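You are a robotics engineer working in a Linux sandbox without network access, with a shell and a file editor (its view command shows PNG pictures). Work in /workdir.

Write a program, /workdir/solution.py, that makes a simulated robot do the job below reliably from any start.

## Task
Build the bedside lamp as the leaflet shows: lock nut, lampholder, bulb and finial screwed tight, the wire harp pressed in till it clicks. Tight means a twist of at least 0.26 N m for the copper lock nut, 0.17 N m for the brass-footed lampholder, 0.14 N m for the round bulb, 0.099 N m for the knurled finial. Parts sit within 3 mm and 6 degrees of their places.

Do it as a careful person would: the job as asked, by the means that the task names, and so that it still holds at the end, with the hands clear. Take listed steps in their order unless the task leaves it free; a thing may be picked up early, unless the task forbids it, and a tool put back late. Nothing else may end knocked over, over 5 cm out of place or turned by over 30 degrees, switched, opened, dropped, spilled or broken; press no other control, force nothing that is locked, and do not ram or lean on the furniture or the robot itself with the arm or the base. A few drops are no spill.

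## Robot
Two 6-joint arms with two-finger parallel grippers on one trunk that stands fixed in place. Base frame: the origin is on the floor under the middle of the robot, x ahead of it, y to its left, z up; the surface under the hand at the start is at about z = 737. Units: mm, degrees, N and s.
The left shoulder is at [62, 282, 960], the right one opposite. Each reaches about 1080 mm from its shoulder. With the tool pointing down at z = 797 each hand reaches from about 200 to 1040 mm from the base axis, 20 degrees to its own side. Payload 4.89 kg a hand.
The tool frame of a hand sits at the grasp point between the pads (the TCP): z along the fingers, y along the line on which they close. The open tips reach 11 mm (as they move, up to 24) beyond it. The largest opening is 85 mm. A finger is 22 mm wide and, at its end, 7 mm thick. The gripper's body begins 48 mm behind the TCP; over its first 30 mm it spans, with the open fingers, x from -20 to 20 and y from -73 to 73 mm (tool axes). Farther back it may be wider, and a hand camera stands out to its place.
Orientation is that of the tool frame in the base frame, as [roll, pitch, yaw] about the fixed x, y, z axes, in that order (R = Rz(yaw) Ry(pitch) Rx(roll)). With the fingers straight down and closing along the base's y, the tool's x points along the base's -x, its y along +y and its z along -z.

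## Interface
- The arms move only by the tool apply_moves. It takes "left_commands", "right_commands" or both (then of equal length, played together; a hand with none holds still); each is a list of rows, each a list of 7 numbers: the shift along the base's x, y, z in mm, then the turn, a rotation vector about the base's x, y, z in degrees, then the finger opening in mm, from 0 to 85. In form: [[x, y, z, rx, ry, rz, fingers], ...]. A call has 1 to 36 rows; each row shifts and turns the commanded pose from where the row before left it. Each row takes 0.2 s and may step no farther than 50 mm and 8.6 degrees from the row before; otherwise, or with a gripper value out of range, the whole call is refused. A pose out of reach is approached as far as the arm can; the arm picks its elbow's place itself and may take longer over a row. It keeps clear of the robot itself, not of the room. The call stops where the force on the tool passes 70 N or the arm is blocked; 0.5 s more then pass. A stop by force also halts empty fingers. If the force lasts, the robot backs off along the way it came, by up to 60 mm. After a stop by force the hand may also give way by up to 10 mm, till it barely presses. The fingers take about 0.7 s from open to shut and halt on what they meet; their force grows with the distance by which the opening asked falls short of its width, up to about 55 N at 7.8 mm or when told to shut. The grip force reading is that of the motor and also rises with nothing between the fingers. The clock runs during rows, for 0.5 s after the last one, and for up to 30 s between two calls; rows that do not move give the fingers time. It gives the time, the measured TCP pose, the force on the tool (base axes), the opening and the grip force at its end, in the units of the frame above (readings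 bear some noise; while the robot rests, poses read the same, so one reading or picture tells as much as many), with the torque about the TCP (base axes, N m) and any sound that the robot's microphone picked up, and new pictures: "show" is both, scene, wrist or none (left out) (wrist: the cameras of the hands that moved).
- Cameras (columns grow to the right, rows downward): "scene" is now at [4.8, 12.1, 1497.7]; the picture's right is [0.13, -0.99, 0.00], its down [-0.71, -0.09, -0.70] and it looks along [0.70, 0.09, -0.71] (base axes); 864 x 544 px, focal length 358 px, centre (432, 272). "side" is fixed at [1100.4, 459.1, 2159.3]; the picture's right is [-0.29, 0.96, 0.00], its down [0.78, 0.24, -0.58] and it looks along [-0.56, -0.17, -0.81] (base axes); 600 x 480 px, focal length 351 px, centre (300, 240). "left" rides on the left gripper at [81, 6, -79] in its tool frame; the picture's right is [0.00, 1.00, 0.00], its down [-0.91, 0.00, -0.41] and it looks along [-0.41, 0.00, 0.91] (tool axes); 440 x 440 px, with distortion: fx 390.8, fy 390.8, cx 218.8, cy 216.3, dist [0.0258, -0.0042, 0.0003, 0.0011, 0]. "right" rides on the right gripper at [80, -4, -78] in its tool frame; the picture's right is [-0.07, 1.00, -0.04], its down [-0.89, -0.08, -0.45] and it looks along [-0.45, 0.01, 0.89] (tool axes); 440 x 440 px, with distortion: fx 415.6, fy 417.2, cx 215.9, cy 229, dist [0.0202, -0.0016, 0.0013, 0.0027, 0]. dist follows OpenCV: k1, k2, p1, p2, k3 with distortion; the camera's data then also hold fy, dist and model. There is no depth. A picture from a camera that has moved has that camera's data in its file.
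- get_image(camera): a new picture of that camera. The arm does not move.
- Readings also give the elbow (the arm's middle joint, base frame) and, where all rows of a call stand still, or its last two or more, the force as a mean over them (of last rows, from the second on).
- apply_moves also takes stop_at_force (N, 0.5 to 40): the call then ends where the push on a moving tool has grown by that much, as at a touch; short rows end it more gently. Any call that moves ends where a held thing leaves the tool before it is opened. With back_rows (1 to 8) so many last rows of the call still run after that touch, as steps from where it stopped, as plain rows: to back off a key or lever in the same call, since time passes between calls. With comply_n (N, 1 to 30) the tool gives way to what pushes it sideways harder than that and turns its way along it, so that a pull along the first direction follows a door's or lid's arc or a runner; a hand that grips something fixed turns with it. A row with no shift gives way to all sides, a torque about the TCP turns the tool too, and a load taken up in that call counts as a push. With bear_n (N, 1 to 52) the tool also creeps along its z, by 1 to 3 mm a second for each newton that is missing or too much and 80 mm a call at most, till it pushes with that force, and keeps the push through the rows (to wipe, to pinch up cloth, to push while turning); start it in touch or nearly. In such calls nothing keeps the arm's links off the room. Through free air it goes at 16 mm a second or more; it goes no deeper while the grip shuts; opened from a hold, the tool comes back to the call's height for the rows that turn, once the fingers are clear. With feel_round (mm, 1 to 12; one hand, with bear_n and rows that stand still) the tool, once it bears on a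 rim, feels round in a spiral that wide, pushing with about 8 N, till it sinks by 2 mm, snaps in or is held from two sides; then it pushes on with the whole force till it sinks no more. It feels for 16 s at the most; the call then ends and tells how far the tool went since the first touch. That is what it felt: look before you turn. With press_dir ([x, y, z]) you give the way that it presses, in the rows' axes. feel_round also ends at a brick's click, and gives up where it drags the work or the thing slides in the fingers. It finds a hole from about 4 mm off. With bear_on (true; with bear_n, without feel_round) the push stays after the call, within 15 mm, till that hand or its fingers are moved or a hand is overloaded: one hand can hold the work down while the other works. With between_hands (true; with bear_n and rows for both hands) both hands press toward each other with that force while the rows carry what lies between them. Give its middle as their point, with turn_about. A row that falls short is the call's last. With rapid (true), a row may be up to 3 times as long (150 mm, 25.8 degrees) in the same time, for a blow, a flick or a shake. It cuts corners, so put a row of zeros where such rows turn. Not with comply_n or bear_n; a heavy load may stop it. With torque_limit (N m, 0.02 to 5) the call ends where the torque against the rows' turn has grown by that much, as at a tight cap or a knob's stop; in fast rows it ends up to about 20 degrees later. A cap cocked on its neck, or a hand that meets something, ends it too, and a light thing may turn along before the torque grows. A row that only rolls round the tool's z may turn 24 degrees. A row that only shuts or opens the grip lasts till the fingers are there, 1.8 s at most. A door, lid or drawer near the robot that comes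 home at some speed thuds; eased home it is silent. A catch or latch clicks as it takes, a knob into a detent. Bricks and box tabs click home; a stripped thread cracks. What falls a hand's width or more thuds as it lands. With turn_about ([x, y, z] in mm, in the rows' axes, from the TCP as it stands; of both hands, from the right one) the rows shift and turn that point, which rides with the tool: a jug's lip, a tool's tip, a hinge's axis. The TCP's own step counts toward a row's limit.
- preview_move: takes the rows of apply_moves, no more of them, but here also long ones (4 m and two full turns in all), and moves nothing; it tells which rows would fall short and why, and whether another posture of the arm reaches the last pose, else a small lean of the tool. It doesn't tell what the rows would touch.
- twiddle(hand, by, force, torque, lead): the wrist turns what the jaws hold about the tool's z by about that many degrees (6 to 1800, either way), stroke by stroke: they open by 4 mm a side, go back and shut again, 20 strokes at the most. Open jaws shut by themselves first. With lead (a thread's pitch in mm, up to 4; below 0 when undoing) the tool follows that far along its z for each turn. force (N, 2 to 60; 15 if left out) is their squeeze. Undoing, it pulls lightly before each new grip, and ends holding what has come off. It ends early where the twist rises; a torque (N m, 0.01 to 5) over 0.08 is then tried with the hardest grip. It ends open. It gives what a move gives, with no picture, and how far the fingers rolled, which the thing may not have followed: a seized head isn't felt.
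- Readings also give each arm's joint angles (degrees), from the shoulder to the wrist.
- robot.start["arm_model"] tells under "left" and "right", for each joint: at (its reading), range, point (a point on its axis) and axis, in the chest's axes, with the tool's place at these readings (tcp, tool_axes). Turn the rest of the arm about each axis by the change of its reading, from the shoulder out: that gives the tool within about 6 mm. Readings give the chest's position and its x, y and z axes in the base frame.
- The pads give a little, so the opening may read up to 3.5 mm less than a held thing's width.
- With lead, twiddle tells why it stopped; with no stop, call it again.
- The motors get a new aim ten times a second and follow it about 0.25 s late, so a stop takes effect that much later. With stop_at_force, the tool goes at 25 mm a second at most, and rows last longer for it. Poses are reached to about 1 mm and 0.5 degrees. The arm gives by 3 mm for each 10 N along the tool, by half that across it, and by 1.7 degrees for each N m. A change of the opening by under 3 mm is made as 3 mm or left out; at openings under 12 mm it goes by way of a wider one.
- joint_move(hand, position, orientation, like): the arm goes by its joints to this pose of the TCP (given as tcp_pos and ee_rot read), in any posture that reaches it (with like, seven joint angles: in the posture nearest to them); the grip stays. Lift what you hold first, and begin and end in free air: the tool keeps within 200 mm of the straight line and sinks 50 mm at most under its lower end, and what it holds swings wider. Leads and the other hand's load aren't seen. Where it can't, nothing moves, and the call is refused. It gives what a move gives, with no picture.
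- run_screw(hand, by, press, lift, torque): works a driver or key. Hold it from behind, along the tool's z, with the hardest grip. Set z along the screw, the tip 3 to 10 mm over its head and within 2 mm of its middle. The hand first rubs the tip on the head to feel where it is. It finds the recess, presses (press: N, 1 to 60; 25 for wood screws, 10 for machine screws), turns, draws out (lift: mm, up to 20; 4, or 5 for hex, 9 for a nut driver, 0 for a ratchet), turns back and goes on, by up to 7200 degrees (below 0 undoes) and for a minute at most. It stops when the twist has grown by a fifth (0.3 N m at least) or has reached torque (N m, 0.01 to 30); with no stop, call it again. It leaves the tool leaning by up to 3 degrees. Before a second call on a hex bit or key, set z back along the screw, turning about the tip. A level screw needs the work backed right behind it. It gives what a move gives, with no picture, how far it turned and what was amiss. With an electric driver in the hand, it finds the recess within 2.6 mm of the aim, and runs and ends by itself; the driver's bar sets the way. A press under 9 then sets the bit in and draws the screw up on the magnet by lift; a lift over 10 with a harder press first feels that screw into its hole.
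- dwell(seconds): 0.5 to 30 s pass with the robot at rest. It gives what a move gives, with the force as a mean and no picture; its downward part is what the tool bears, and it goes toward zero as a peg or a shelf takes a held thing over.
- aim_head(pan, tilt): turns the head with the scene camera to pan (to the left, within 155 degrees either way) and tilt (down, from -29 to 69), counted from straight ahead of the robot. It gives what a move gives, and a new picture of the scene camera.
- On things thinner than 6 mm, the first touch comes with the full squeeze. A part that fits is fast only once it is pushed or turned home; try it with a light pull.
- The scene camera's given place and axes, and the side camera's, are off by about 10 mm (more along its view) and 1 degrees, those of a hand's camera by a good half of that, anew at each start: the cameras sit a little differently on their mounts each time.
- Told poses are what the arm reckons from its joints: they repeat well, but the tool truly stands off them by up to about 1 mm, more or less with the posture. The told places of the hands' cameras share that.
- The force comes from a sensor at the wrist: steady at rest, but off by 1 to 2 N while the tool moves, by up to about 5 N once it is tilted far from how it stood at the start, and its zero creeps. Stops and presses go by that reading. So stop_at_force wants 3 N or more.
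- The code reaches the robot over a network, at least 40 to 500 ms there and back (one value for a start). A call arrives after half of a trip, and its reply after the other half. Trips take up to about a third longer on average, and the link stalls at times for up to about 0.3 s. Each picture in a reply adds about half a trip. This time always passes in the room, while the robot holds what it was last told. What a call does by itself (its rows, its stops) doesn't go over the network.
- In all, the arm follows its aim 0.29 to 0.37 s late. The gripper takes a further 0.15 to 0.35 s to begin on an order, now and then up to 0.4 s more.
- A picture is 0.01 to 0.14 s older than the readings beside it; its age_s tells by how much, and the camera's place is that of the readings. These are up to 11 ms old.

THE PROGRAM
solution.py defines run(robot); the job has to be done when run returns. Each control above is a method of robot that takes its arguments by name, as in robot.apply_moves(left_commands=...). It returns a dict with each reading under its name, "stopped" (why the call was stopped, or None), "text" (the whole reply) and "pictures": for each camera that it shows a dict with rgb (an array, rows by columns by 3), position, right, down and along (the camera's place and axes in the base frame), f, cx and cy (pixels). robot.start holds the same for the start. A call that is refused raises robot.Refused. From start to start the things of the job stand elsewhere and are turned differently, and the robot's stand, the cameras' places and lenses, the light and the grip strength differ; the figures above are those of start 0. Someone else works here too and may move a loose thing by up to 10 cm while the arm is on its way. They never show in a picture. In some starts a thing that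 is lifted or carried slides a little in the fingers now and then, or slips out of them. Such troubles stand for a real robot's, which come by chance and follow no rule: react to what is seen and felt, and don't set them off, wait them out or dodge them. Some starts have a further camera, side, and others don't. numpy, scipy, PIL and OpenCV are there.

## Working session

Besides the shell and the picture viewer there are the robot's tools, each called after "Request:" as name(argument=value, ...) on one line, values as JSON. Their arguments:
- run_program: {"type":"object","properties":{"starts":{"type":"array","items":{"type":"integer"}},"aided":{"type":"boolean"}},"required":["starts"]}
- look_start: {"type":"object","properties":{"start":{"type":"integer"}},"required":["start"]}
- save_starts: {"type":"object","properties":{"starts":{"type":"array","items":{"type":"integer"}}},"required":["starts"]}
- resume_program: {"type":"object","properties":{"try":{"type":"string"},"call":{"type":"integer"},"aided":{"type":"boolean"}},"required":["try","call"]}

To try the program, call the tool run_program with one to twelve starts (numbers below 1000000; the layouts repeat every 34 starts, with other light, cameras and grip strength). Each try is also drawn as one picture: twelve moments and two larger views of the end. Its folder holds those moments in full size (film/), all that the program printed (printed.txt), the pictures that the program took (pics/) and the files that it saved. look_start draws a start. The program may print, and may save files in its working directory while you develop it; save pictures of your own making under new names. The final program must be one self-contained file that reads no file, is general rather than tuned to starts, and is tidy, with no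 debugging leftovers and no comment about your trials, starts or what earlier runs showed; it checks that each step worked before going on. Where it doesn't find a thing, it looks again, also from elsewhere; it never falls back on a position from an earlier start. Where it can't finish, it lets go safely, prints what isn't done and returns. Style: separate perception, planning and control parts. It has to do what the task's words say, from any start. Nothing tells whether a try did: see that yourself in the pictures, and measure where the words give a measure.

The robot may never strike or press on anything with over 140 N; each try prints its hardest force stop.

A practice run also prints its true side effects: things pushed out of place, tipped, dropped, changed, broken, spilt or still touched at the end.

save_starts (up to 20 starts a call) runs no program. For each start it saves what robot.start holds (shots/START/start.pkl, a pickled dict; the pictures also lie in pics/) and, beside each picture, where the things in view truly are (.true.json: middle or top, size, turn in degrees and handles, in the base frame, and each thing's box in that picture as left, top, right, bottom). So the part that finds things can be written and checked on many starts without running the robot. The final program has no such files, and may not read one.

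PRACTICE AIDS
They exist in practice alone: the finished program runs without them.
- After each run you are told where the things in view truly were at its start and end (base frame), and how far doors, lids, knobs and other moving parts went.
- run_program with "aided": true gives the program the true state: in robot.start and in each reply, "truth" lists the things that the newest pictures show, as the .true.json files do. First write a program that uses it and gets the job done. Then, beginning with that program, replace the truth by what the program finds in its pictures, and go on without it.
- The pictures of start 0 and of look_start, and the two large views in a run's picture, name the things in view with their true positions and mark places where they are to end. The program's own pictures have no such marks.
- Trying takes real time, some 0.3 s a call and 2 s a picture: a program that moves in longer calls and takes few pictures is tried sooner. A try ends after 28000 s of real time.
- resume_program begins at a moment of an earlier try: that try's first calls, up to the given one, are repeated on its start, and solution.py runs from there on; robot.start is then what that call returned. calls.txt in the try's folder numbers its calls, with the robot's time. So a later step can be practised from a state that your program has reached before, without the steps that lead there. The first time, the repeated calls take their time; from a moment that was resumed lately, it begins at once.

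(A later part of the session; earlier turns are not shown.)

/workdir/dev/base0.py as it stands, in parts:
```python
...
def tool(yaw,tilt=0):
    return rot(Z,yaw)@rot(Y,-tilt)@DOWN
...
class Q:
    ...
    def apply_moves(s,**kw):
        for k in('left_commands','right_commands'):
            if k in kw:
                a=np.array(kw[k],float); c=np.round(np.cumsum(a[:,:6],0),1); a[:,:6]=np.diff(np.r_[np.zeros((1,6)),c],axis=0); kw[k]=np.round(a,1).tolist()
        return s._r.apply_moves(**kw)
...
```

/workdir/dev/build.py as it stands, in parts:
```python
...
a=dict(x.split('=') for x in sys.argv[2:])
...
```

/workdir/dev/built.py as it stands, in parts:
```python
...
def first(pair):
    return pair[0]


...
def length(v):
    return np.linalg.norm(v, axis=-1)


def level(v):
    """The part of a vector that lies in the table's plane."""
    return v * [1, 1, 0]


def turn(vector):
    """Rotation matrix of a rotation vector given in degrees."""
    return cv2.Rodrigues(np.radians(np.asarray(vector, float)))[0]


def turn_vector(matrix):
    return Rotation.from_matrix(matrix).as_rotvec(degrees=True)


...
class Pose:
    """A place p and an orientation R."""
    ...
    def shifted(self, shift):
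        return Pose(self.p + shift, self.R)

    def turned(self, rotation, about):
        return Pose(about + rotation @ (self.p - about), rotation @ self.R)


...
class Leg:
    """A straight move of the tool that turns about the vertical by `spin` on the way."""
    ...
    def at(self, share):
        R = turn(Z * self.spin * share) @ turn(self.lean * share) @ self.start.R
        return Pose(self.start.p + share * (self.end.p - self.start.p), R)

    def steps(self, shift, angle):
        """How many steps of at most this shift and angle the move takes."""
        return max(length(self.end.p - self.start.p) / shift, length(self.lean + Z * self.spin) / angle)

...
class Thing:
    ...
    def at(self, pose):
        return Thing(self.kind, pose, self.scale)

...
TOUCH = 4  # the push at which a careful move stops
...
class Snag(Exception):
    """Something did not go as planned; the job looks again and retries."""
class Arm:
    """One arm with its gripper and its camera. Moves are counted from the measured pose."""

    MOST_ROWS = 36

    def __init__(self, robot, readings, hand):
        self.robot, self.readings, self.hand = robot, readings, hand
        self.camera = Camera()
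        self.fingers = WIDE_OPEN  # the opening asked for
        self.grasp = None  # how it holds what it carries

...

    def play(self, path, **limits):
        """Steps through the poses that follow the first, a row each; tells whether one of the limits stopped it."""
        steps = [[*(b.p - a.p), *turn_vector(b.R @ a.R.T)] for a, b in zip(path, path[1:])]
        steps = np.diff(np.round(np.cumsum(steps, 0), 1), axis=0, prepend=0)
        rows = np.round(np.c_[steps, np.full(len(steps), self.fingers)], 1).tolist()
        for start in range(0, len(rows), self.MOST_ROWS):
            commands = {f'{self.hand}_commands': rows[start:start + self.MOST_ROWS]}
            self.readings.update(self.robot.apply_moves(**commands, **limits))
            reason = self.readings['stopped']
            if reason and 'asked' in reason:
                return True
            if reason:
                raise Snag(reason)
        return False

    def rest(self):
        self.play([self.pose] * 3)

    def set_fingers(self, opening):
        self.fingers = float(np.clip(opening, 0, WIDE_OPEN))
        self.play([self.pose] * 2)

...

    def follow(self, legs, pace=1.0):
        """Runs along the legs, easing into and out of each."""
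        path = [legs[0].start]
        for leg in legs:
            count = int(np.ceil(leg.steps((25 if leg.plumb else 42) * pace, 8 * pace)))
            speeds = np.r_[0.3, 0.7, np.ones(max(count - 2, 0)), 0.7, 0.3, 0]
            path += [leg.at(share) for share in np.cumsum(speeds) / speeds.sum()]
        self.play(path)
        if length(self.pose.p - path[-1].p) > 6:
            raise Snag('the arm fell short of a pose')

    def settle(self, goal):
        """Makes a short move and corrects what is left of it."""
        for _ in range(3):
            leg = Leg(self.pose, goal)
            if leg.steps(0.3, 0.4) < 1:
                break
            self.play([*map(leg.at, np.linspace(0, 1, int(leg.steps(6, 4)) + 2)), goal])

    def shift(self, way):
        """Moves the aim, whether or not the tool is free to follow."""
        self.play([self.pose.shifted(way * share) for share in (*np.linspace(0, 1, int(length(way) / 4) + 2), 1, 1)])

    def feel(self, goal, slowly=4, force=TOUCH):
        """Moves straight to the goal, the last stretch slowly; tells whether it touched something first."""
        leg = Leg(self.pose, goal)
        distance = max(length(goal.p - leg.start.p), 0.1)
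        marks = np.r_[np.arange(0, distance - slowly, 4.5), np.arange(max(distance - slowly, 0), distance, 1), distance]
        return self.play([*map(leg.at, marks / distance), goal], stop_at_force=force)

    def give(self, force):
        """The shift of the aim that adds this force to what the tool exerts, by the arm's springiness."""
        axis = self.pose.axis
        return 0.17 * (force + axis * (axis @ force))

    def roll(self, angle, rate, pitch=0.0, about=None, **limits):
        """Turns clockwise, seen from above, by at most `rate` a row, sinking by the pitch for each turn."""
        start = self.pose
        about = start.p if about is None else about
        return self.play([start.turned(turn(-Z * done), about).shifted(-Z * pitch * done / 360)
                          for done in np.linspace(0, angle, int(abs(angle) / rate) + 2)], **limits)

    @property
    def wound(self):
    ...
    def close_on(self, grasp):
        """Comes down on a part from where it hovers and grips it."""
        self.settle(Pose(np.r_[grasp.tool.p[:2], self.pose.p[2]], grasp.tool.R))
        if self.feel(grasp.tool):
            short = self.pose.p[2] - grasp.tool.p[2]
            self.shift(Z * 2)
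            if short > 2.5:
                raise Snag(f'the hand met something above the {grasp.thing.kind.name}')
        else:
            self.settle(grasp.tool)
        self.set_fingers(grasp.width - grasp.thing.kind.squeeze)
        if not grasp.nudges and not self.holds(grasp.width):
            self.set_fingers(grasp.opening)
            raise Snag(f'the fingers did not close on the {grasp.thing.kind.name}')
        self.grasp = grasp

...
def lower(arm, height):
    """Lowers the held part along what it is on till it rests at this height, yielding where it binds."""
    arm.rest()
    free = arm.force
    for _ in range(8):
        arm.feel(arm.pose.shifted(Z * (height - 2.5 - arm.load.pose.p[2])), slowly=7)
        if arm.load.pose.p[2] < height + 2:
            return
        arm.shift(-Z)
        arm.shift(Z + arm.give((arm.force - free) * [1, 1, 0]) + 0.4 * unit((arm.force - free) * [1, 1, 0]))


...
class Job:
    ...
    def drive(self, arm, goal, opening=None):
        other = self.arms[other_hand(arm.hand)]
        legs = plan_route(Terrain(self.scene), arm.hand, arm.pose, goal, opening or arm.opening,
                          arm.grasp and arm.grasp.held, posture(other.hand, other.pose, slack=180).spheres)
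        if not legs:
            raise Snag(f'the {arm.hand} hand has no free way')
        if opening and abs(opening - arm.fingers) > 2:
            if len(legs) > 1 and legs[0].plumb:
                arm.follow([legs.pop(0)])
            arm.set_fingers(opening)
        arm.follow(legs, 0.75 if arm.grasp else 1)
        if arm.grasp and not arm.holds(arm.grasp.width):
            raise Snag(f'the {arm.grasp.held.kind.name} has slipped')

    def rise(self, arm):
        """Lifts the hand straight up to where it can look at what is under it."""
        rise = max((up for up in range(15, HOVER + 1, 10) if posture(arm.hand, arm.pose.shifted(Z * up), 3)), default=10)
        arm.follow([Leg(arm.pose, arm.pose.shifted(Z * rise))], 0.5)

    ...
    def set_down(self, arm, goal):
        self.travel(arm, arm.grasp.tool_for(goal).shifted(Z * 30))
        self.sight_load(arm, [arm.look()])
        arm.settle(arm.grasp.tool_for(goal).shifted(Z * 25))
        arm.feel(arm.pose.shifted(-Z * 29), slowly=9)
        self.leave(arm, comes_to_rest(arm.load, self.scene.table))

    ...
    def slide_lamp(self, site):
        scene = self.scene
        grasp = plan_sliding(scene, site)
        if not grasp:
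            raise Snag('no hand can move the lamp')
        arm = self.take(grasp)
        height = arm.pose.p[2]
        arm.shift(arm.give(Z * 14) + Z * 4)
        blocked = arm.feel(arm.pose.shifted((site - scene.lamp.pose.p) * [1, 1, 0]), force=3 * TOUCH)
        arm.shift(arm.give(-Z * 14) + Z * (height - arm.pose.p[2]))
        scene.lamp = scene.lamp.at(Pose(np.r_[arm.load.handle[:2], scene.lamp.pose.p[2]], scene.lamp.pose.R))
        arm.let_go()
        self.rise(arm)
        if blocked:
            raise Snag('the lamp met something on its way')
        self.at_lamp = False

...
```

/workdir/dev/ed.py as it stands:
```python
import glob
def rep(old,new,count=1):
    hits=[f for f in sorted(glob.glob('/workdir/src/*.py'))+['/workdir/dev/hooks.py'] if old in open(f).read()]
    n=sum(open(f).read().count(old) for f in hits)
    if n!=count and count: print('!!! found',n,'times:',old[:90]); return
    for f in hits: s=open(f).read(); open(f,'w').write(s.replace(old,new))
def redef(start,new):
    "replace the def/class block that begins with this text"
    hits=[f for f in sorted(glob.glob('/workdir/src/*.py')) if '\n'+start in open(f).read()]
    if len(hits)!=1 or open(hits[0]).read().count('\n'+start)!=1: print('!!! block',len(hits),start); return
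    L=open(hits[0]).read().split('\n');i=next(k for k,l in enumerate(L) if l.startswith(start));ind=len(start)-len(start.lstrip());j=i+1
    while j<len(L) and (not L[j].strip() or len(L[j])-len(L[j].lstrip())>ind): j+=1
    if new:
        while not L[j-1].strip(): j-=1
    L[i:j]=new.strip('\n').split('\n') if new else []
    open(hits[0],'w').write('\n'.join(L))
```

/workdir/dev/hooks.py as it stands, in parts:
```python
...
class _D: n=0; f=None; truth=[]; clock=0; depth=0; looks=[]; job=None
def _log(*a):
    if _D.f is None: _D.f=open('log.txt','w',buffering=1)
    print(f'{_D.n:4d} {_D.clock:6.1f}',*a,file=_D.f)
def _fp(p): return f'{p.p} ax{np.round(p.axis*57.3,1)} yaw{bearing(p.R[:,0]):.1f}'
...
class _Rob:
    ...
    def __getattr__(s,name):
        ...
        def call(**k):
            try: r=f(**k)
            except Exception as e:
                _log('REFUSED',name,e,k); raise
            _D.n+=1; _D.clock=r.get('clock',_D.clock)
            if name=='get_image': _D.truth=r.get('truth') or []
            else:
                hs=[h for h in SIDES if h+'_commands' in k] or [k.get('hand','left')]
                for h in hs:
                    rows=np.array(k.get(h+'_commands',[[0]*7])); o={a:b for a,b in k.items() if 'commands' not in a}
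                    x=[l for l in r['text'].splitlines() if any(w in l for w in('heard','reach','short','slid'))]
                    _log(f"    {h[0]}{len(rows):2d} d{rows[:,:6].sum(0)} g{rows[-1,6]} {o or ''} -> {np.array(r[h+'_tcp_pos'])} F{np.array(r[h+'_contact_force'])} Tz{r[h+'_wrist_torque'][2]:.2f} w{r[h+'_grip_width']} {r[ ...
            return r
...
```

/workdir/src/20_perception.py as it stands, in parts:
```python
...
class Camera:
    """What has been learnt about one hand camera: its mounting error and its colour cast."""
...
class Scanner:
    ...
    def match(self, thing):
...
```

```bash
cd /workdir && awk '$1>38 && $1<=112' runs/019_start41/log.txt | grep -v '< look' | sed 's/  */ /g; s/\[ /[/g' | cut -c1-200 | grep -v '^ [a-z]* mid'
```

```text
 39 96.8 l15 d[-274.2 404.6 43.2 -5. 17.4 -31.9] g85.0 -> [480.3 459.7 1090.3] F[0.4 -0.3 -0.7] Tz0.00 w85.2 0.1N 
 40 101.0 r16 d[324.1 383.3 -181.1 -3. 14.8 25.1] g85.0 -> [804.6 -76.1 908.2] F[-1. 0.2 -0.4] Tz0.01 w85.2 0.1N 
 42 103.9 r 7 d[-57.5 -26.7 -0.8 10.4 -22.5 -0.2] g85.0 -> [746.8 -103.3 908.2] F[-0.1 0.7 -0.4] Tz-0.02 w85.2 0.1N 
 44 107.0 r 8 d[-2.3 20.8 -0.8 0.1 -0.1 -35.2] g85.0 -> [744.3 -82. 906.9] F[-0.1 -0.2 -0.4] Tz0.01 w85.2 0.0N 
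 45 107.0 < find bulb 0.57 bulb mid[778. -88.4 764.4] tilt65.0 dir-155 ERR[-1. -0.4 -0.6] Ttilt70 Tyaw-12.0 (1.9s)
 46 113.7 r15 d[-264.3 -378. 183.1 0.9 9.7 10.3] g85.0 -> [480.6 -460.2 1090.2] F[-0.2 0.5 0. ] Tz-0.01 w85.2 0.0N 
 47 117.2 l13 d[299.2 163.8 -190.4 -1.9 14.5 15.6] g85.0 -> [779.5 623.3 899.6] F[0.2 -0.1 -0.3] Tz0.03 w85.2 0.1N 
 49 120.1 l 7 d[-60.7 -17.2 -0.8 6.7 -24.1 -0.2] g85.0 -> [718.8 606.4 899.3] F[-0.1 0.1 -0.2] Tz-0.03 w85.2 0.1N 
 51 123.1 l 8 d[0.6 20.2 -0.5 -0.1 0.1 -34.9] g85.0 -> [719.9 626.7 898.9] F[-0.1 -0.3 -0.6] Tz0.00 w85.2 0.1N 
 52 123.1 < find saddle 0.09 saddle mid[738.3 581.9 759. ] tilt89.9 dir4 ERR[-198.7 756.9 2. ] Ttilt0 Tyaw156.0 (1.6s)
 53 128.8 l12 d[-239.9 -166.7 191.1 1.9 9.9 19.3] g85.0 -> [479.5 460.2 1090.1] F[0.3 -0.2 -0.6] Tz-0.01 w85.2 0.1N 
 54 133.4 r18 d[330. 488.4 -190.3 -10.3 8.6 99.2] g85.0 -> [810.1 28.4 899.1] F[-0.3 -0.1 0.2] Tz0.01 w85.2 0.1N 
 56 137.4 r13 d[-24.5 -45.6 -0.4 21. -10.3 -69.9] g85.0 -> [786.1 -17.4 899.6] F[-0.3 1.2 -0.2] Tz-0.03 w85.2 0.0N 
 58 140.6 r 8 d[-4.6 20.3 -0.9 0.3 -0.3 -35.2] g85.0 -> [781.8 2.9 898.2] F[-0.7 0. -0.2] Tz0.02 w85.2 0.1N 
 59 140.6 < find finial 0.23 finial mid[814.6 -0.4 756.2] tilt100.0 dir-17 ERR[-0.4 -0.4 0.2] Ttilt100 Tyaw71.0 (0.4s)
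 59 140.6 < survey table 749.1 scale 0.956
 59 140.6 > build =========== cup
 59 140.6 < plan_site [726.3 111.6 749.1] [] (0.1s)
 59 140.6 > slide_lamp 
 59 140.6 > take left foot tool [816.5 127.4 931.7] ax[0. 0. -57.3] yaw165.0 lean0 cost0 held[0. 0. 182.6]
 60 147.4 r17 d[-301.8 -462.9 191.8 0.5 10.3 6. ] g85.0 -> [479.6 -460.1 1090.8] F[-0.4 1.1 0. ] Tz-0.01 w85.2 0.0N 
 61 149.6 l 1 d[0. 0. 0. 0. 0. 0.] g20.6 -> [479.6 460.2 1090. ] F[-0.2 0. -0.3] Tz0.00 w20.1 0.0N 
 62 153.6 l15 d[336.8 -332.7 -113.3 -0.1 0. -14.8] g20.6 -> [816.1 126.8 976.1] F[-0.4 0.2 0.2] Tz-0.01 w20.1 0.0N 
 63 153.6 < track foot backing 0.71 hue 0.62 moved[-0.2 -0.1 -0.2] turned[0. 0. 0.] (0.1s)
 63 153.6 < sight_resting foot mid[816.3 127.3 839.6] tilt0.0 dir0 ERR[0.3 0.3 -0.4] Ttilt0 Tyaw-71.0 (0.1s)
 64 155.4 l 2 d[0.2 0.5 0. -0.2 0. -0.2] g20.6 -> [816.9 127.5 976.1] F[-0.1 0. -0.4] Tz0.00 w20.1 0.0N 
 65 157.1 l 2 d[-0.6 -0.2 0. -0.1 -0.1 -0.2] g20.6 -> [816.6 127.6 976. ] F[-0.5 0.4 -0.4] Tz0.01 w20.1 0.0N 
 66 158.5 l 2 d[-0.3 -0.3 0.1 0.3 0.1 0.3] g20.6 -> [816. 127.5 976.4] F[-0.7 -0.2 0. ] Tz-0.01 w20.1 0.1N 
 67 162.5 l15 d[0.3 -0.2 -44.8 -0.1 -0.1 -0.2] g20.6 {'stop_at_force': 4} -> [816.1 127.2 931.8] F[-0.1 0. -0.1] Tz0.00 w20.1 0.1N 
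 68 164.0 l 1 d[0. 0. 0. 0. 0. 0.] g0.0 -> [816.1 126.9 931.9] F[-1. -1.2 0. ] Tz-0.02 w9.5 51.1N 
 69 165.9 l 5 d[0. 0. 8.8 0. 0. 0. ] g0.0 -> [816.3 127.2 936.7] F[-0.4 0.1 -11.7] Tz-0.01 w9.5 51.1N 
 70 171.9 l25 d[-90. -15.7 0. 0. 0. 0. ] g0.0 {'stop_at_force': 12} -> [726.5 110.8 939.9] F[0.1 -0.3 -12.7] Tz0.00 w9.5 51.0N 
 71 174.1 l 6 d[0. 0. -12.8 0. 0. 0. ] g0.0 -> [727.2 110.9 931.8] F[2.1 1.5 1.1] Tz-0.01 w9.5 50.5N 
 72 176.8 l 1 d[0. 0. 0. 0. 0. 0.] g20.6 -> [727.3 110.9 931.9] F[0. -0.5 -0.1] Tz0.01 w20.7 0.0N 
 73 179.2 l 7 d[0. 0. 45. 0. 0. 0.] g20.6 -> [726.7 111.2 973.1] F[-0.4 -0.2 -0.5] Tz-0.02 w20.7 0.0N 
 73 179.2 < plan_part left cup tool [839.2 252.7 773.3] ax[-9.5 35.6 -43.9] yaw-75.0 lean40 cost48 held[12.3 0. 22.2] goal None (1.1s)
 73 179.2 > take left cup tool [839.2 252.7 773.3] ax[-9.5 35.6 -43.9] yaw-75.0 lean40 cost48 held[12.3 0. 22.2]
 74 182.4 l 1 d[0. 0. 0. 0. 0. 0.] g62.6 -> [726.7 111.2 972.9] F[-0.3 -0.1 -0.3] Tz-0.02 w63.2 0.0N 
 75 188.6 l26 d[112.5 141.5 -154.8 23.3 -23.5 120.2] g62.6 -> [838.4 253.2 817.6] F[-1.1 -0.6 0.9] Tz-0.06 w63.2 0.1N 
 76 188.6 < track cup backing 0.86 hue 0.83 moved[-0.1 -0.8 0.6] turned[0. 0. 0.] (0.0s)
 76 188.6 < sight_resting cup mid[837.9 256.6 754.7] tilt0.0 dir0 ERR[-0.1 -0.4 -0.3] Ttilt0 Tyaw-12.0 (0.0s)
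 77 190.5 l 2 d[0.9 -2. 0. -0.3 0.4 0. ] g62.6 -> [839.1 251.2 817.8] F[-0.7 -0.7 0.7] Tz-0.04 w63.2 0.1N 
 78 191.8 l 2 d[0.2 0. -0.2 0.3 0. -0.1] g62.6 -> [840.2 250.4 817.6] F[-0.2 -0.3 1. ] Tz0.01 w63.2 0.0N 
 79 193.1 l 2 d[-0.9 0.8 0. -0.2 -0.1 0. ] g62.6 -> [839. 251.3 817.6] F[-0.5 -0.9 1.3] Tz-0.03 w63.2 0.0N 
 80 196.9 l14 d[0.3 -0.1 -44.3 -0.2 -0.1 0. ] g62.6 {'stop_at_force': 4} -> [839.2 251.5 773. ] F[-0.5 -1.1 0.9] Tz-0.03 w63.2 0.1N 
 81 198.2 l 2 d[0.1 -0.3 0.3 0.3 -0.1 -0.1] g62.6 -> [839.2 251.5 773.1] F[-0.8 -0.8 0.9] Tz-0.05 w63.2 0.1N 
 82 199.6 l 2 d[0.1 -0.3 0.2 0.3 -0.1 -0.1] g62.6 -> [839.2 251.2 774.2] F[-0.4 -0.6 0.4] Tz0.00 w63.2 0.2N 
 83 200.9 l 2 d[0.1 0. -0.9 -0.3 0.3 0.4] g62.6 -> [839.2 251.4 772.9] F[-0.8 -0.7 0.7] Tz-0.04 w63.2 0.1N 
 84 203.3 l 1 d[0. 0. 0. 0. 0. 0.] g0.0 -> [839.4 251.2 773.1] F[-0.8 -0.6 1. ] Tz-0.06 w52.9 50.4N 
 85 205.7 l 7 d[0. 0. 45. 0. 0. 0.] g0.0 -> [839.5 251.2 818.3] F[-1. -1. -0.4] Tz-0.09 w52.9 50.6N 
 85 205.7 > put_on 
 86 214.2 l36 d[-128.6 -179.4 171.2 -0.2 0.1 -120.1] g0.0 -> [711.3 71.1 989.7] F[-0.7 -0.4 -0.3] Tz0.01 w52.9 50.0N 
 87 215.8 l 3 d[0. 0. -10. 0. 0. 0.] g0.0 -> [711.3 71.3 979.5] F[-0.7 -0.4 0. ] Tz-0.01 w52.9 50.0N 
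 89 218.4 l 6 d[21.4 81.6 0. -0.2 -0.1 -0.2] g0.0 -> [732.7 153. 979.2] F[-0.5 -0.8 -0.5] Tz0.02 w52.9 50.4N 
 90 218.4 < track cup backing 0.63 hue 0.48 moved[0.4 0.1 -2. ] turned[0.1 -1.1 -0.1] (0.0s)
 90 218.4 < sight_load cup mid[737.8 151.6 961.6] tilt1.3 dir-120 ERR[-0.2 -0.4 1.6] Ttilt1 Tyaw-132.0 (0.0s)
 90 218.4 < track foot backing 0.75 hue 0.68 moved[0.2 0.4 0. ] turned[0. 0. 0.] (0.1s)
 90 218.4 < locate_lamp 0.75 moved[0.2 0.4 0. ] foot mid[727.4 111.4 839.7] tilt0.0 dir0 ERR[0.4 0.4 -0.3] Ttilt0 Tyaw-71.0 (0.1s)
 91 221.2 l 5 d[-10.1 -40.5 -1.6 0.7 1.1 0.3] g0.0 -> [721.9 112.3 977.6] F[-0.5 0.2 -0.5] Tz-0.05 w52.9 50.6N 
 91 221.2 > enter [727.4 111.4 930.2] ax[0. 0. 57.3] yaw-120.0
 92 223.1 l 5 d[0.7 0.2 -20.9 0.2 0.1 0.3] g0.0 -> [722.6 113.3 956.4] F[-0.5 -0.1 0.1] Tz-0.03 w52.9 50.0N 
 93 224.4 l 2 d[0. -0.8 0.3 -0.4 -0.1 -0.2] g0.0 -> [723.2 111.8 956.5] F[-0.3 -0.3 -0.2] Tz-0.03 w52.9 50.2N 
 94 225.8 l 2 d[-0.6 0.7 0.2 0.1 0. -0.2] g0.0 -> [721.9 112.7 957.4] F[-0.5 -0.1 -0.8] Tz-0.04 w52.9 50.6N 
 95 228.7 l10 d[0.7 -0.2 -8.7 0.1 0. -0.2] g0.0 {'stop_at_force': 4} -> [722.5 112.9 948.4] F[-0.6 -0.5 0.2] Tz-0.01 w52.9 49.9N 
 95 228.7 < enter at [-0.2 0.3 -5.3] (0.0s)
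 96 230.1 l 2 d[0. 0. 0. 0. 0. 0.] g0.0 -> [722.5 112.9 948.4] F[-0.2 -0.1 -0.3] Tz-0.05 w52.9 50.4N 
 97 232.2 l36 d[0. 0. -152.4 0. 0. 0. ] g0.0 {'stop_at_force': 4} -> [722.2 112.7 930.2] F[-0.9 -0.5 -0.6] Tz-0.04 w52.9 50.0N STOP:stopped in row 6 (left hand): 
 98 233.8 l 3 d[0. 0. -1. 0. 0. 0.] g0.0 -> [722.2 112.7 930.4] F[-0.9 -0.4 -0.4] Tz-0.04 w52.9 50.7N 
 99 235.3 l 3 d[-0.5 -0.2 1. 0. 0. 0. ] g0.0 -> [722.2 112.7 930.4] F[-0.7 -0.4 -0.3] Tz-0.03 w52.9 50.5N 
 100 243.6 l36 d[0. 0. -138.4 0. 0. 0. ] g0.0 {'stop_at_force': 4} -> [722.5 112.4 795.4] F[-0.3 -1. 0.9] Tz0.02 w52.9 49.8N STOP:stopped in row 36 (left hand):
 100 243.6 < lower over 1.9 (0.0s)
 101 245.2 l 1 d[0. 0. 0. 0. 0. 0.] g62.6 -> [722.6 112.4 795.4] F[-0.6 -0.4 0.5] Tz-0.01 w62.4 0.0N 
 102 247.6 l 7 d[0. 0. 45. 0. 0. 0.] g62.6 -> [722.5 112.7 840.2] F[-0.6 -0.4 0.1] Tz-0.01 w62.4 0.1N 
 103 247.6 < find_on_lamp 0.37 over seat 0.6 cup mid[727.3 111.5 776.4] tilt0.0 dir-0 ERR[-0.7 0.5 0.4] Ttilt0 Tyaw-132.0 (0.1s)
 103 247.6 > build =========== barrel
 103 247.6 < plan_part left barrel tool [623.5 28.1 774. ] ax[40.5 0. -40.5] yaw180.0 lean45 cost3 held[12.5 0. 23.2] goal None (1.4s)
 103 247.6 > take left barrel tool [623.5 28.1 774. ] ax[40.5 0. -40.5] yaw180.0 lean45 cost3 held[12.5 0. 23.2]
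 104 252.7 l 8 d[0. 0. 120. 0. 0. 0.] g62.6 -> [722.5 112.5 960.5] F[-0.8 0.2 0.1] Tz-0.08 w62.4 0.0N 
 105 254.6 l 1 d[0. 0. 0. 0. 0. 0.] g55.0 -> [722.5 112.5 960.4] F[-1.1 0. -0.1] Tz-0.06 w55.6 0.1N 
 106 258.6 l15 d[-99. -84.6 -141.2 -0.8 -5.9 15.3] g55.0 -> [623.6 27.6 819.3] F[-0.7 -0.3 0.9] Tz0.00 w55.6 0.0N 
 107 258.6 < track barrel backing 0.63 hue 0.51 moved[-0. -0.2 0.1] turned[0. 0. 0.] (0.0s)
 107 258.6 < sight_resting barrel mid[631.1 27.9 762.4] tilt0.0 dir0 ERR[0.1 -0.1 0.4] Ttilt0 Tyaw45.0 (0.0s)
 108 263.0 l15 d[-0.1 0.3 -45.1 0. -0.1 0.1] g55.0 {'stop_at_force': 4} -> [623.5 27.7 773.7] F[-0.7 0. 1.1] Tz-0.04 w55.6 0.1N 
 109 264.4 l 2 d[0. 0.2 0.5 0. -0.1 0.1] g55.0 -> [623.4 27.7 773.6] F[-0.5 0. 1.2] Tz-0.03 w55.6 0.0N 
 110 265.9 l 2 d[0.1 0.2 0.6 0. -0.2 -0.4] g55.0 -> [623.3 28. 774.5] F[-0.6 0. 0.8] Tz-0.05 w55.6 0.1N 
 111 267.2 l 2 d[0.2 -0.1 -0.3 0. -0.1 0.1] g55.0 -> [623.2 27.9 774.4] F[-1.1 -0.8 0.9] Tz0.01 w55.6 0.1N 
 112 269.7 l 1 d[0. 0. 0. 0. 0. 0.] g0.0 -> [624.2 28.1 775. ] F[-0.8 -0.2 0.5] Tz-0.05 w45.2 50.4N 
```

```bash
cd /workdir && cat > /tmp/a.py <<'EOF'
import re,numpy as np
np.set_printoptions(suppress=True,precision=1,linewidth=170)
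aim={};seg={'l':[[]],'r':[[]]}
for l in open('runs/019_start41/log.txt'):
    m=re.match(r'\s*(\d+)\s+[\d.]+\s+([lr])\s*\d+ d\[(.*?)\].*-> \[(.*?)\]',l)
    if m:
        h=m[2];d=np.array(m[3].split(),float)[:3];p=np.array(m[4].split(),float)
        if h not in aim or 'STOP' in l: aim[h]=p;seg[h].append([])
        else: aim[h]=aim[h]+d;seg[h][-1].append(p-aim[h])
for h in seg:
    for s in seg[h]:
        if len(s)>2: s=np.array(s);print(h,len(s),np.median(s,0),np.median(abs(s-np.median(s,0)),0)*1.5)
print(np.array(seg['l'][1])[-40:].T)
EOF
dev/py /tmp/a.py
```

```text
l 46 [0.1 0.  0. ] [0.4 0.4 0.4]
l 19 [ 0.  -0.3 -0.1] [0.1 0.3 0.3]
l 20 [ 0.1 -0.2 -0. ] [0.4 0.3 0.2]
r 17 [-0.1 -0.4  0.1] [0.2 0.2 0.3]
[[ 0.4  0.3 -0.5 -0.2 -0.2 -0.2  0.3 -0.2 -0.1 -0.4  0.2  0.5  0.2  0.   0.   0.2  0.4  1.1  1.2  0.6  0.6 -0.2 -0.4  0.5  0.2  0.1  0.  -0.1 -0.2 -0.   0.1  0.5  0.5
   0.5 -0.2 -0.2  0.4 -0.3 -0.4 -0.4]
 [ 0.2 -0.2  0.2 -0.1 -0.3  0.   0.1  0.3  0.3 -0.4 -0.2  0.1  0.3  0.2 -0.1  0.2 -0.5 -0.4 -0.4 -0.1 -0.1  0.4  0.4 -0.4 -0.3  0.   0.3  0.3  0.5  0.3  0.3 -0.4 -0.2
  -0.1 -0.3  0.5 -0.2  0.   0.4  0.4]
 [-0.1  0.  -0.2  0.1 -0.2  0.3  0.4  0.5  0.4 -0.2 -0.2 -0.3  0.   0.2  0.3 -3.7 -0.5  4.2  4.3  0.5  0.3 -0.2  0.   0.   0.  -0.3 -0.5  0.4  0.   0.2  0.4  0.6  0.4
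   0.1  0.1 -0.2 -0.4  0.3  0.   0. ]]
```

```bash
cd /workdir && dev/py - <<'EOF'
from ed import *
rep('"""One arm with its gripper and its camera. Moves are counted from the measured pose."""','"""One arm with its gripper and its camera."""')
rep('''        self.camera = Camera()
        self.fingers''','''        self.camera = Camera()
        self.aim = self.pose  # the pose asked for; the tool stands off it by what it presses with
        self.fingers''')
redef("    def play(self",'''
    def play(self, path, **limits):
        """Steps through the poses, a row each; tells whether one of the limits stopped it."""
        for chunk in itertools.batched(path, self.MOST_ROWS):
            rows = []
            for pose in chunk:
                step = np.round(np.r_[pose.p - self.aim.p, turn_vector(pose.R @ self.aim.R.T), self.fingers], 1)
                self.aim = Pose(self.aim.p + step[:3], turn(step[3:6]) @ self.aim.R)
                rows.append(step.tolist())
            self.readings.update(self.robot.apply_moves(**{f'{self.hand}_commands': rows}, **limits))
            reason = self.readings['stopped']
            if reason or 'out of reach' in self.readings['text']:
                self.aim = self.pose
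                if reason and 'asked' in reason:
                    return True
                raise Snag(reason or 'a pose was out of reach')
        return False
''')
rep("self.play([self.pose] * 3)","self.play([self.aim] * 2)")
rep("self.play([self.pose] * 2)","self.play([self.aim])")
redef("    def follow(self, legs",'''
    def follow(self, legs, pace=1.0):
        """Runs along the legs through free air, easing into and out of each."""
        path = []
        for leg in legs:
            count = int(np.ceil(leg.steps((25 if leg.plumb else 42) * pace, 8 * pace)))
            speeds = np.r_[0.3, 0.7, np.ones(max(count - 2, 0)), 0.7, 0.3, 0]
            path += [leg.at(share) for share in np.cumsum(speeds) / speeds.sum()]
        self.play(path)
        if length(self.pose.p - self.aim.p) > 8:
            self.aim = self.pose
            raise Snag('the arm fell short of a pose')
        self.settle(path[-1])
''')
redef("    def settle(self",'''
    def settle(self, goal):
        """Makes a short move through free air, and corrects it if the tool ends off the goal."""
        for _ in range(2):
            leg = Leg(self.aim, goal)
            if leg.steps(0.2, 0.2) > 1:
                self.play([*map(leg.at, np.linspace(0, 1, int(leg.steps(6, 4)) + 2)[1:]), goal])
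            if Leg(self.pose, goal).steps(1.1, 1.0) < 1:
                break
            self.aim = self.pose
''')
redef("    def shift(self, way",'''
    def shift(self, way):
        """Moves the aim, whether or not the tool is free to follow."""
        self.play([self.aim.shifted(way * share) for share in (*np.linspace(0, 1, int(length(way) / 4) + 2)[1:], 1, 1)])
''')
redef("    def feel(self",'''
    def feel(self, goal, slowly=4, force=TOUCH):
        """Moves straight to the goal, the last stretch slowly; tells whether it touched something first."""
        leg = Leg(self.aim, goal)
        distance = max(length(goal.p - leg.start.p), 0.1)
        marks = np.r_[np.arange(0, distance - slowly, 4.5), np.arange(max(distance - slowly, 0), distance, 1), distance]
        return self.play([*map(leg.at, marks[1:] / distance), goal], stop_at_force=force)
''')
redef("    def roll(self",'''
    def roll(self, angle, rate, pitch=0.0, about=None, **limits):
        """Turns clockwise, seen from above, by at most `rate` a row, sinking by the pitch for each turn."""
        start = self.aim
        about = start.p if about is None else about
        return self.play([start.turned(turn(-Z * done), about).shifted(-Z * pitch * done / 360)
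                          for done in np.linspace(0, angle, int(abs(angle) / rate) + 2)[1:]], **limits)
''')
rep("arm.hand, arm.pose, goal, opening or","arm.hand, arm.aim, goal, opening or")
rep("arm.follow([Leg(arm.pose, arm.pose.shifted(Z * rise))], 0.5)","arm.follow([Leg(arm.aim, arm.aim.shifted(Z * rise))], 0.5)")
rep("self.settle(Pose(np.r_[grasp.tool.p[:2], self.pose.p[2]], grasp.tool.R))","self.settle(Pose(np.r_[grasp.tool.p[:2], self.aim.p[2]], grasp.tool.R))")
rep("arm.feel(arm.pose.shifted(Z * (height - 2.5","arm.feel(arm.aim.shifted(Z * (height - 2.5")
rep("arm.feel(arm.pose.shifted(-Z * 29)","arm.feel(arm.aim.shifted(-Z * 29)")
rep('''        height = arm.pose.p[2]
        arm.shift(arm.give(Z * 14) + Z * 4)
        blocked = arm.feel(arm.pose.shifted((site - scene.lamp.pose.p) * [1, 1, 0]), force=3 * TOUCH)
        arm.shift(arm.give(-Z * 14) + Z * (height - arm.pose.p[2]))
''','''        height = arm.pose.p[2]
        arm.shift(Z * 9)
        blocked = arm.feel(arm.aim.shifted(level(site - scene.lamp.pose.p)), force=3 * TOUCH)
        arm.shift(Z * (height - arm.aim.p[2]))
''')
rep("'STOP:'+r['stopped'][:30]","'STOP:'+r['stopped'][11:].replace('hand): the ','')[:45]")
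rep("    print(f'{_D.n:4d} {_D.clock:6.1f}',*a,file=_D.f)","    import re\n    print(_D.n,f'{_D.clock:.0f}',re.sub(r' *\\]',']',re.sub(r'\\[ ','[',re.sub(' +',' ',' '.join(map(str,a))))).replace('. ',' ').replace('.]',']'),file=_D.f)")
rep("{o or ''}","{' '.join(a[:4]+str(b) for a,b in o.items())}")
EOF
python3 dev/build.py dev >/dev/null
```

```text
(no output)
```

Request:
run_program(starts=[40,41,43], aided=true)

```text
start 40: the program ran to its end; ended at 688 s after 339 calls; force stops 5, the hardest at 100 N; side effects: none; picture: runs/020_start40/film.png
truly, at the start (base frame, mm): round lamp foot middle [858.0, 23.0, 837.0], turned 11.0 degrees; brass foot cup middle [758.0, 199.0, 754.0], turned 33.0 degrees; maple barrel middle [678.0, -36.0, 762.0], turned 23.0 degrees; brass ring middle [652.0, 327.0, 752.0], turned 124.0 degrees; glazed ball middle [789.0, -73.0, 769.0], turned 149.0 degrees; brass ring middle [645.0, 112.0, 752.0], turned 122.0 degrees; walnut cone middle [672.0, 25.0, 761.0], turned -88.0 degrees; black neck sleeve middle [704.0, 175.0, 755.0], turned -115.0 degrees; harp saddle middle [663.0, -186.0, 756.0], turned 52.0 degrees; linen shade middle [917.0, 207.0, 793.0], turned 81.0 degrees; copper lock nut middle [806.0, -168.0, 753.0], turned 72.0 degrees; brass-footed lampholder middle [829.0, 311.0, 763.0], turned 169.0 degrees; round bulb middle [937.0, -233.0, 765.0], turned 168.0 degrees; wire harp middle [894.0, -130.0, 816.0], turned -92.0 degrees; knurled finial middle [755.0, 93.0, 756.0], turned 12.0 degrees; lantern pane middle [656.0, 492.0, 813.0], turned -92.0 degrees
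truly, at the end (base frame, mm): round lamp foot middle [684.0, -22.0, 837.0], turned 10.0 degrees; brass foot cup middle [684.0, -22.0, 775.0], turned 64.0 degrees; maple barrel middle [683.0, -23.0, 793.0], turned -83.0 degrees; glazed ball middle [683.0, -22.0, 835.0], turned 150.0 degrees; walnut cone middle [684.0, -22.0, 875.0], turned -102.0 degrees; black neck sleeve middle [684.0, -22.0, 894.0], turned -133.0 degrees; harp saddle middle [663.0, -186.0, 756.0], turned 52.0 degrees; linen shade middle [917.0, 207.0, 793.0], turned 81.0 degrees; copper lock nut middle [806.0, -168.0, 753.0], turned 72.0 degrees; brass-footed lampholder middle [829.0, 311.0, 763.0], turned 169.0 degrees; round bulb middle [937.0, -233.0, 765.0], turned 168.0 degrees; wire harp middle [894.0, -130.0, 816.0], turned -92.0 degrees; knurled finial middle [755.0, 93.0, 756.0], turned 12.0 degrees; lantern pane middle [656.0, 492.0, 813.0], turned -92.0 degrees; copper roof middle [539.0, 499.0, 780.0], turned -75.0 degrees; lantern pane middle [704.0, 490.0, 813.0], turned -92.0 degrees
Snag: the sleeve does not sit in its place.
Snag: the sleeve is not where it was.
Snag: stopped in row 12 (left hand): the force on the tool passed its limit at 81 N (the readings are from after the stop); the commanded pose is now the measured one.
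Snag: stopped in row 4 (left hand): the force on the tool passed its limit at 100 N (the readings are from after the stop); the commanded pose is now the measured one.
Snag: stopped in row 3 (left hand): the force on the tool passed its limit at 85 N (the readings are from after the stop); the commanded pose is now the measured one.
Snag: stopped in row 3 (left hand): the force on the tool passed its limit at 85 N (the readings are from after the stop); the commanded pose is now the measured one.
Snag: stopped in row 3 (left hand): the force on the tool passed its limit at 85 N (the readings are from after the stop); the commanded pose is now the measured one.
Not done: sleeve, saddle, nut, lampholder, bulb, harp, shade, finial.
calls 339 clock 688 cpu 101

start 41: the program ran to its end; ended at 1492 s after 684 calls; force stops 0; side effects: none; picture: runs/020_start41/film.png
truly, at the start (base frame, mm): round lamp foot middle [816.0, 127.0, 840.0], turned -71.0 degrees; brass foot cup middle [838.0, 257.0, 755.0], turned -12.0 degrees; maple barrel middle [631.0, 28.0, 762.0], turned 45.0 degrees; brass ring middle [753.0, -9.0, 753.0], turned 110.0 degrees; glazed ball middle [601.0, 287.0, 770.0], turned -98.0 degrees; brass ring middle [903.0, 164.0, 753.0], turned -155.0 degrees; walnut cone middle [601.0, 365.0, 761.0], turned -147.0 degrees; black neck sleeve middle [740.0, 250.0, 756.0], turned -82.0 degrees; harp saddle middle [937.0, -175.0, 757.0], turned 156.0 degrees; linen shade middle [793.0, 389.0, 795.0], turned -110.0 degrees; copper lock nut middle [683.0, 244.0, 754.0], turned -163.0 degrees; brass-footed lampholder middle [672.0, 439.0, 764.0], turned 44.0 degrees; round bulb middle [779.0, -88.0, 765.0], turned -12.0 degrees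; wire harp middle [874.0, -21.0, 817.0], turned -86.0 degrees; knurled finial middle [815.0, 0.0, 756.0], turned 71.0 degrees; lantern pane middle [658.0, 578.0, 810.0], turned -86.0 degrees
truly, at the end (base frame, mm): round lamp foot middle [726.0, 112.0, 840.0], turned -71.0 degrees; brass foot cup middle [726.0, 112.0, 776.0], turned -132.0 degrees; maple barrel middle [726.0, 112.0, 795.0], turned 29.0 degrees; brass ring middle [726.0, 112.0, 812.0], turned 110.0 degrees; glazed ball middle [726.0, 111.0, 837.0], turned -142.0 degrees; brass ring middle [727.0, 112.0, 862.0], turned -155.0 degrees; walnut cone middle [726.0, 112.0, 878.0], turned -162.0 degrees; black neck sleeve middle [727.0, 112.0, 897.0], turned -96.0 degrees; harp saddle middle [937.0, -175.0, 757.0], turned 156.0 degrees; linen shade middle [793.0, 389.0, 795.0], turned -110.0 degrees; copper lock nut middle [683.0, 244.0, 754.0], turned -163.0 degrees; brass-footed lampholder middle [672.0, 439.0, 764.0], turned 44.0 degrees; round bulb middle [779.0, -88.0, 765.0], turned -12.0 degrees; wire harp middle [874.0, -21.0, 817.0], turned -86.0 degrees; knurled finial middle [815.0, 0.0, 756.0], turned 71.0 degrees; lantern pane middle [576.0, 572.0, 810.0], turned -86.0 degrees
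Snag: the sleeve is not where it was.
Snag: the sleeve does not sit in its place.
Snag: the sleeve is not to be seen.
Snag: the sleeve is not where it was.
Snag: the sleeve is not where it was.
Snag: the sleeve is not where it was.
Snag: the sleeve is not to be seen.
Not done: sleeve, saddle, nut, lampholder, bulb, harp, shade, finial.
calls 684 clock 1492 cpu 144

start 43: the program ran to its end; ended at 721 s after 306 calls; force stops 0; side effects: none; picture: runs/020_start43/film.png
truly, at the start (base frame, mm): round lamp foot middle [896.0, 48.0, 824.0], turned -115.0 degrees; brass foot cup middle [732.0, 261.0, 742.0], turned -166.0 degrees; maple barrel middle [753.0, -124.0, 749.0], turned 116.0 degrees; brass ring middle [721.0, 128.0, 740.0], turned 46.0 degrees; glazed ball middle [873.0, 313.0, 757.0], turned -144.0 degrees; brass ring middle [624.0, -236.0, 740.0], turned 45.0 degrees; walnut cone middle [632.0, -125.0, 748.0], turned -58.0 degrees; black neck sleeve middle [745.0, -268.0, 743.0], turned 17.0 degrees; harp saddle middle [955.0, -163.0, 744.0], turned 98.0 degrees; linen shade middle [890.0, 205.0, 781.0], turned -166.0 degrees; copper lock nut middle [715.0, -43.0, 741.0], turned -146.0 degrees; brass-footed lampholder middle [669.0, 18.0, 751.0], turned -70.0 degrees; round bulb middle [754.0, -305.0, 752.0], turned -9.0 degrees; wire harp middle [891.0, -140.0, 802.0], turned -92.0 degrees; knurled finial middle [650.0, -50.0, 744.0], turned 156.0 degrees; lantern pane middle [654.0, 480.0, 796.0], turned -92.0 degrees
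truly, at the end (base frame, mm): round lamp foot middle [751.0, -141.0, 824.0], turned -115.0 degrees; brass foot cup middle [750.0, -142.0, 762.0], turned -177.0 degrees; maple barrel middle [750.0, -141.0, 781.0], turned 150.0 degrees; brass ring middle [750.0, -141.0, 845.0], turned 32.0 degrees; glazed ball middle [751.0, -141.0, 821.0], turned -53.0 degrees; walnut cone middle [751.0, -141.0, 861.0], turned -57.0 degrees; black neck sleeve middle [751.0, -141.0, 879.0], turned 122.0 degrees; harp saddle middle [751.0, -140.0, 893.0], turned 13.0 degrees; linen shade middle [890.0, 205.0, 781.0], turned -166.0 degrees; copper lock nut middle [715.0, -43.0, 741.0], turned -146.0 degrees; brass-footed lampholder middle [669.0, 18.0, 751.0], turned -70.0 degrees; round bulb middle [754.0, -306.0, 752.0], turned -9.0 degrees; wire harp middle [891.0, -140.0, 802.0], turned -92.0 degrees; knurled finial middle [650.0, -50.0, 744.0], turned 156.0 degrees; lantern pane middle [654.0, 480.0, 796.0], turned -92.0 degrees; copper roof middle [551.0, 522.0, 768.0], turned -115.0 degrees
Snag: no hand can get at the saddle.
Snag: the nut is not where it was.
Snag: the nut is not where it was.
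Snag: the nut is not where it was.
Snag: the nut is not where it was.
Snag: the nut is not where it was.
Snag: the nut is not where it was.
Snag: the nut is not where it was.
Not done: nut, lampholder, bulb, harp, shade, finial.
calls 306 clock 721 cpu 84
```

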